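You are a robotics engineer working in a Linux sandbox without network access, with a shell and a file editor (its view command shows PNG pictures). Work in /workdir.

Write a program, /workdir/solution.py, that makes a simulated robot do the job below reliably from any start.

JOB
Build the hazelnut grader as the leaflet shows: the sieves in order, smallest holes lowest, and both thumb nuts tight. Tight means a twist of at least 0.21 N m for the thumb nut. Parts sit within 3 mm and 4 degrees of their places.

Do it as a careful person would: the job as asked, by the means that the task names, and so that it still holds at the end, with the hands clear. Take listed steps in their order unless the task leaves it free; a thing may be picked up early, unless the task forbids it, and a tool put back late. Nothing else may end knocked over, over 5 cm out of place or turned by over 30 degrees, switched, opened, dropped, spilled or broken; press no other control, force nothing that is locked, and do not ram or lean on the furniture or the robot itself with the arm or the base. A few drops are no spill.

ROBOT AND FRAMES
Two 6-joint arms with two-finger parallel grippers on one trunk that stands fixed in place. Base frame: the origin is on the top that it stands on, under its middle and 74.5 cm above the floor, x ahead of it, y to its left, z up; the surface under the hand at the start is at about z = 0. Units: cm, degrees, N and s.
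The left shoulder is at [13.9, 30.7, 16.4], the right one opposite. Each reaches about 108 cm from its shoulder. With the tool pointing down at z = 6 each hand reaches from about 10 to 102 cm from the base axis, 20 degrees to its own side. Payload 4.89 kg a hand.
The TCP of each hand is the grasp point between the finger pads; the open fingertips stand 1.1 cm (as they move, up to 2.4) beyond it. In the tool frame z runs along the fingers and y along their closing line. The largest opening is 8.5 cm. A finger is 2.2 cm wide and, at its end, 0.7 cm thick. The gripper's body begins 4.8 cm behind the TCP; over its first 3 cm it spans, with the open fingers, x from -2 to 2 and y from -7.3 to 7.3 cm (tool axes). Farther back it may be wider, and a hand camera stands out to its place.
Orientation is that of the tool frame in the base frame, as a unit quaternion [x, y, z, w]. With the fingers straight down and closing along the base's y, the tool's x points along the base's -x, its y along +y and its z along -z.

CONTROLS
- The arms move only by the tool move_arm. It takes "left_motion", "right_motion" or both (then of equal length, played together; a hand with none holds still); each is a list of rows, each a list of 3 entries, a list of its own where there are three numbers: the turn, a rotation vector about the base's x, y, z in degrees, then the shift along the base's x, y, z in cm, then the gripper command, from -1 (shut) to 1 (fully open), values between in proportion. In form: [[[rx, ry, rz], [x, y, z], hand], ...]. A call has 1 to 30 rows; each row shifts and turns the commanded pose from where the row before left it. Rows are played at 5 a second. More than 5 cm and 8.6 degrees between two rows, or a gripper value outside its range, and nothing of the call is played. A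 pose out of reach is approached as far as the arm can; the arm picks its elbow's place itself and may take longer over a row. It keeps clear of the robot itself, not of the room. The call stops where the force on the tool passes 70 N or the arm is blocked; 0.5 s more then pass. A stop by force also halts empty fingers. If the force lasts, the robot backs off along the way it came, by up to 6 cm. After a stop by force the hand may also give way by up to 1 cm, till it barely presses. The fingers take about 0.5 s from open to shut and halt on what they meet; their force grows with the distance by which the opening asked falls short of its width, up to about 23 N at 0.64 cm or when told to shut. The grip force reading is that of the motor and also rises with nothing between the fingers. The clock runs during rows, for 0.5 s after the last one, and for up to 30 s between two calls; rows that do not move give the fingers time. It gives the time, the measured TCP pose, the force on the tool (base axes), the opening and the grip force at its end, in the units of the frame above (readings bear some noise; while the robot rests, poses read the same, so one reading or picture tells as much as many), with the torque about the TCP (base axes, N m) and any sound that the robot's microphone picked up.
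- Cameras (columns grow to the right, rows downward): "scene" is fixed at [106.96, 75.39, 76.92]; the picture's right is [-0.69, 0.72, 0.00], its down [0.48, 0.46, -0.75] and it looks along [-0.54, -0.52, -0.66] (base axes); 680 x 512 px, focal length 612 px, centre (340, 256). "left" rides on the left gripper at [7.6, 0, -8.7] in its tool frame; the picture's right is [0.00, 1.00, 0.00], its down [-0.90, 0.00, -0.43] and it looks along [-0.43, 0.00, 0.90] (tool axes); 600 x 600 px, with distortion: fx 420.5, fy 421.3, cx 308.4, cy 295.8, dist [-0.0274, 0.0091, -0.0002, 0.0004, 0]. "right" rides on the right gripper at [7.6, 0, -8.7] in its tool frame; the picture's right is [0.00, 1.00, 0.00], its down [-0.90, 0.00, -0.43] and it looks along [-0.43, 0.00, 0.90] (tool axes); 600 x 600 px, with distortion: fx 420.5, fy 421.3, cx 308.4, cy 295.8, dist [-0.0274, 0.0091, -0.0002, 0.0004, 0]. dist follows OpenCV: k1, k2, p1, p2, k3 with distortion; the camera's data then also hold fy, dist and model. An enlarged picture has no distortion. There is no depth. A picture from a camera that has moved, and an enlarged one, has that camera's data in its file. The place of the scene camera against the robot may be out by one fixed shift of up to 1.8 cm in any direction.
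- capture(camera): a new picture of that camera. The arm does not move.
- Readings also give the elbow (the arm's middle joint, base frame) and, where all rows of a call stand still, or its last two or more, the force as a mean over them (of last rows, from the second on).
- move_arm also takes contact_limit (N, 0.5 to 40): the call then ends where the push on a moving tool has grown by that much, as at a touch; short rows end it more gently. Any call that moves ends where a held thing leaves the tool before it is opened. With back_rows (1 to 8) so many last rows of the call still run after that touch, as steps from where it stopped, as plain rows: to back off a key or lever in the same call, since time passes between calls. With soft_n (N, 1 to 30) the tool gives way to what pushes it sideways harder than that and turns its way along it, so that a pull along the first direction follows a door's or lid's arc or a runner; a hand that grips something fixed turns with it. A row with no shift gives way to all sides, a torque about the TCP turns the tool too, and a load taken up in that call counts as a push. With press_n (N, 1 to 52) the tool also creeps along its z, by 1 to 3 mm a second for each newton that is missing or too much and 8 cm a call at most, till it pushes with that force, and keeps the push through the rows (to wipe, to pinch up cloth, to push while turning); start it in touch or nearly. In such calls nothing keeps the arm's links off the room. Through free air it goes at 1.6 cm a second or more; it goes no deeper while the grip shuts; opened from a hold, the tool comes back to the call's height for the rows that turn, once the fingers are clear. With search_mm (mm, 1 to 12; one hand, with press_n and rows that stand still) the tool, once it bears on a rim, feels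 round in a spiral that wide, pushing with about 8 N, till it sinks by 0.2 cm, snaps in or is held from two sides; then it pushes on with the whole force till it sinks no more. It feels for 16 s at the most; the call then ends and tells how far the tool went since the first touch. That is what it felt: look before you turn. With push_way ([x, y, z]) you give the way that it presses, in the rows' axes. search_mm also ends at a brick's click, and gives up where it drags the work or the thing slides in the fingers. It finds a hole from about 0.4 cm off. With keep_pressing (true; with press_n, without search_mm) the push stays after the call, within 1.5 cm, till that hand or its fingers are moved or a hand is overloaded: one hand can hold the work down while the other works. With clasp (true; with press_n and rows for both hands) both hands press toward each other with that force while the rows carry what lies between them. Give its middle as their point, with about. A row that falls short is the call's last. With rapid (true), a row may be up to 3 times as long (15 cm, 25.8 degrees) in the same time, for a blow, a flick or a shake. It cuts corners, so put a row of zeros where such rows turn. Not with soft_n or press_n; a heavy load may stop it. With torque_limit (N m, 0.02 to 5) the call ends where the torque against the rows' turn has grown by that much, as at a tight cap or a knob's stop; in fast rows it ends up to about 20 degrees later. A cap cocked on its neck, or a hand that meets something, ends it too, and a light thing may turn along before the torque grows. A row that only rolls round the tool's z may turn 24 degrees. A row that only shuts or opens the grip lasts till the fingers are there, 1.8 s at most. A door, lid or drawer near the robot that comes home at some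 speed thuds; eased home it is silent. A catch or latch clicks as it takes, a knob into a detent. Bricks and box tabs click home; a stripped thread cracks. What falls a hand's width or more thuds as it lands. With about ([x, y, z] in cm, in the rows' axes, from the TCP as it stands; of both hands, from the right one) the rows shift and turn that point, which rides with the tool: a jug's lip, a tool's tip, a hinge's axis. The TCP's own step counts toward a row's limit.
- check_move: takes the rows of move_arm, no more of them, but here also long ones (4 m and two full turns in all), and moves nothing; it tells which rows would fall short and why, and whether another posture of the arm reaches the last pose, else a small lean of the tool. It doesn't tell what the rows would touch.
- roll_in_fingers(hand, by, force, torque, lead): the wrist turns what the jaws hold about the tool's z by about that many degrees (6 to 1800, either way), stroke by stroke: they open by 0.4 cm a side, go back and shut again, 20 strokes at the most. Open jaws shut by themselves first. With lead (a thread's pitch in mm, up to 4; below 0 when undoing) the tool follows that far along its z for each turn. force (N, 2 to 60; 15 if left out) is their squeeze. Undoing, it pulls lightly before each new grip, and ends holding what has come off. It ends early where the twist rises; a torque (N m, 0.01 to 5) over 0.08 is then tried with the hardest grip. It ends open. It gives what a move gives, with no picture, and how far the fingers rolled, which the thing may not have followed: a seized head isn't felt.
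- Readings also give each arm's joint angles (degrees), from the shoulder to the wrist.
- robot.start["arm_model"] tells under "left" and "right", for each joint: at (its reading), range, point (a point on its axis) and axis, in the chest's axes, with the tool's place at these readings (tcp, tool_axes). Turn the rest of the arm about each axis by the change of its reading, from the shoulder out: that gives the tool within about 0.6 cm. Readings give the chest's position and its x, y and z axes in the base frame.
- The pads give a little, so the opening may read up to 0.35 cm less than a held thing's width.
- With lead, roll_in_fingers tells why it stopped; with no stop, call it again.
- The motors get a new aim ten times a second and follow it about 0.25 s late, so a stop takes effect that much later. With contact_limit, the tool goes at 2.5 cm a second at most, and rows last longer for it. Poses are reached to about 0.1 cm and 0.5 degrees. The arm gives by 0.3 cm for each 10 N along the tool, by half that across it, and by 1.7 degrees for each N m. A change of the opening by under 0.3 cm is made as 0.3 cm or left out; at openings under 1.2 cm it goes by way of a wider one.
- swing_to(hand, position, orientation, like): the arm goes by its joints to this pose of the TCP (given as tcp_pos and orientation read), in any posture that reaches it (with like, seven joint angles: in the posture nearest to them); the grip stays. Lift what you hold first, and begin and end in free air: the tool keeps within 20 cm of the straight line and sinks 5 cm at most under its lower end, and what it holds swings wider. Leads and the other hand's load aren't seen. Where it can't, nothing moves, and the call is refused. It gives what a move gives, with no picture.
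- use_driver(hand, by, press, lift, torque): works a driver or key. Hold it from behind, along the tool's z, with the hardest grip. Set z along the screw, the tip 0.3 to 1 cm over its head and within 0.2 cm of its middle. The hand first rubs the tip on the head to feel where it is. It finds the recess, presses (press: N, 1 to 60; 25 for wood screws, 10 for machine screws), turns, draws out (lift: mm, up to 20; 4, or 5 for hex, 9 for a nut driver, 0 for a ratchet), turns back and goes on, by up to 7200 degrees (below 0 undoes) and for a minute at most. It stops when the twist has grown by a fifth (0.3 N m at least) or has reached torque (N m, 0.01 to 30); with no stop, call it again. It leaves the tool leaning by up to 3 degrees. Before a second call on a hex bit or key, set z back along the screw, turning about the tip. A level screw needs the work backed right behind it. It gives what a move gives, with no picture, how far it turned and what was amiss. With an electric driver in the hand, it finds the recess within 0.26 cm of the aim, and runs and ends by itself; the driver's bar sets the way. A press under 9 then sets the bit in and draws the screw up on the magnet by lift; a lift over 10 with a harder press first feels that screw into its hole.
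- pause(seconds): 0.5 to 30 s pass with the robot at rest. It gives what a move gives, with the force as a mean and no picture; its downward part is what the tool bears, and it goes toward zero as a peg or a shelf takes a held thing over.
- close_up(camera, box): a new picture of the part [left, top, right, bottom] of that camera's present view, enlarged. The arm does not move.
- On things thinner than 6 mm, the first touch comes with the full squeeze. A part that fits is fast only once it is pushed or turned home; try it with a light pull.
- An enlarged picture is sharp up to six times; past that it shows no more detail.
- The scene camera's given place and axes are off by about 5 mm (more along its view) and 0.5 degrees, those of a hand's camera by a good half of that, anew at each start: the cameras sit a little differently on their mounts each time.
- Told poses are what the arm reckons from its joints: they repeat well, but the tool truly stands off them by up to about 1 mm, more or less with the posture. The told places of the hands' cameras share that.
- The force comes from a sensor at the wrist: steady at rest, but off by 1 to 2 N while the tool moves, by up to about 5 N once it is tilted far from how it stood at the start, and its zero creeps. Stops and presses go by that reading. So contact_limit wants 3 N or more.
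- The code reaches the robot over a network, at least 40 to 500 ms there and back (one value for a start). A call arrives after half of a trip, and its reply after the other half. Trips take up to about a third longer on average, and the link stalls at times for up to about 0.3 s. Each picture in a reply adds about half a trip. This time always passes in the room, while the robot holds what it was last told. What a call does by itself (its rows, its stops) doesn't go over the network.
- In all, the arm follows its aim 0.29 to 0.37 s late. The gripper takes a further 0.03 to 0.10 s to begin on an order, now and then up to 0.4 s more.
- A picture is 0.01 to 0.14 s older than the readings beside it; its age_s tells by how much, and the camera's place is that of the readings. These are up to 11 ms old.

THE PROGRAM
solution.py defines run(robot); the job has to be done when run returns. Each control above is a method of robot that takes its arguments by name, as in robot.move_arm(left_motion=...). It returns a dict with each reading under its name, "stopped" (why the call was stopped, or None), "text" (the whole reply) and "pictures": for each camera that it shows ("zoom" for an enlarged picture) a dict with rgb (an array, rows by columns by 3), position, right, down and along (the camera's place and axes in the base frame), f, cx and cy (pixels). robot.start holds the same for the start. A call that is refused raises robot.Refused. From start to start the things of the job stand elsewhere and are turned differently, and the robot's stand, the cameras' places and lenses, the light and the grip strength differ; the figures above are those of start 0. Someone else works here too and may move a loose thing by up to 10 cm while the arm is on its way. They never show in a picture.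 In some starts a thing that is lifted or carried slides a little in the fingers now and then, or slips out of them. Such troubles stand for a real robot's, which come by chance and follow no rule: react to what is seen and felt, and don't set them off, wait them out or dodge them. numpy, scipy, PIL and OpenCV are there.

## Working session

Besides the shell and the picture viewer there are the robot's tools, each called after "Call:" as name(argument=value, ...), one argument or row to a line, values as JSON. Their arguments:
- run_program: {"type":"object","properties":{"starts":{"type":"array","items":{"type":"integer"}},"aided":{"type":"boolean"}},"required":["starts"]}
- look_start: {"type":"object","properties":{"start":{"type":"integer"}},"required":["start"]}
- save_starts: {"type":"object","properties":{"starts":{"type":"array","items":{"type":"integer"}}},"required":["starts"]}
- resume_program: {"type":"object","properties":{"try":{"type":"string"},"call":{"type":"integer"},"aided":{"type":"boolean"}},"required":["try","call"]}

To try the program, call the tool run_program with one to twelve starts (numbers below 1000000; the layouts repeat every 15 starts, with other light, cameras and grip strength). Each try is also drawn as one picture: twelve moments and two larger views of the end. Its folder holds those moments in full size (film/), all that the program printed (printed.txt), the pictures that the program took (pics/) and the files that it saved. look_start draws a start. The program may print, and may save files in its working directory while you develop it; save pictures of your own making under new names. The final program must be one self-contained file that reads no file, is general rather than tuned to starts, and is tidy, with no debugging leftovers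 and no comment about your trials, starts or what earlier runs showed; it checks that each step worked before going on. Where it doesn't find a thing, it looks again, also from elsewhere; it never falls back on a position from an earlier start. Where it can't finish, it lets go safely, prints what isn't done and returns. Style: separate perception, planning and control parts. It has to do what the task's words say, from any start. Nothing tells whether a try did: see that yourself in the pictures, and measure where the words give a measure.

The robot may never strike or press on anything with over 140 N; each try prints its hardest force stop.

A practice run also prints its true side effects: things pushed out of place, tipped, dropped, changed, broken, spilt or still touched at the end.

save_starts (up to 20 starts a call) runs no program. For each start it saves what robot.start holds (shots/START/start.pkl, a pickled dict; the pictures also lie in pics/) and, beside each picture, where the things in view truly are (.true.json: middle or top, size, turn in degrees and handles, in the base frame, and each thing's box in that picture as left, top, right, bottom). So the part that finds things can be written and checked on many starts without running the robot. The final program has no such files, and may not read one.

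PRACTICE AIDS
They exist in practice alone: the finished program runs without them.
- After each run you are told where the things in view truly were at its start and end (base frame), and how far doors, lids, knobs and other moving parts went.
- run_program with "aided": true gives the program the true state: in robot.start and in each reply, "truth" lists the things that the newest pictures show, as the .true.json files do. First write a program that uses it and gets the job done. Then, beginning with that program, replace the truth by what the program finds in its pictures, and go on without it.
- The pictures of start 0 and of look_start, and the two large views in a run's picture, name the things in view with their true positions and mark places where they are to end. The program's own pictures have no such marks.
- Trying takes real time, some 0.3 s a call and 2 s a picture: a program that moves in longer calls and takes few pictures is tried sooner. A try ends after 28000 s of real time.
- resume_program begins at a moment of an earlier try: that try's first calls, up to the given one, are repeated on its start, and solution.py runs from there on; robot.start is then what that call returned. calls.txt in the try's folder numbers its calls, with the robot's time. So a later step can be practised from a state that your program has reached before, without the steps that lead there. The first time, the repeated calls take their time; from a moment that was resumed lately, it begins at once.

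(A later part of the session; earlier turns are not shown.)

```bash
cd /workdir && cp tmp/final_b.py solution.py && for s in 122 127 133; do cmp solution.py runs/027_start$s/solution.py && echo "identical to the program run on $s"; done; python -m py_compile solution.py && echo compiles; grep -nE "open\(|pickle|truth|imwrite|np\.load" solution.py; grep -n "print(" solution.py; tail -qn1 runs/027_start1*/printed.txt | sort | uniq -c; cat runs/027_start1*/printed.txt | grep Setback | sort | uniq -c
```

```text
identical to the program run on 122
identical to the program run on 127
identical to the program run on 133
compiles
1727:                print(f"Setback: {setback}.")
1752:        print("The grader is built and both thumb nuts are tight.")
1754:        print(f"Giving up: {setback}. Not done: {', '.join(step.kind.name for step in builder.to_do)}.")
1758:        print(f"The hands could not withdraw: {setback}.")
     12 The grader is built and both thumb nuts are tight.
      1 Setback: the catch pan is no longer under the fingers.
      1 Setback: the catch pan slipped out of the fingers.
      2 Setback: the clamp bar sits askew.
      2 Setback: the lid slipped out of the fingers.
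      2 Setback: the rubber buffer slipped out of the fingers.
      4 Setback: the sieve is no longer under the fingers.
      6 Setback: the sieve slipped out of the fingers.
```

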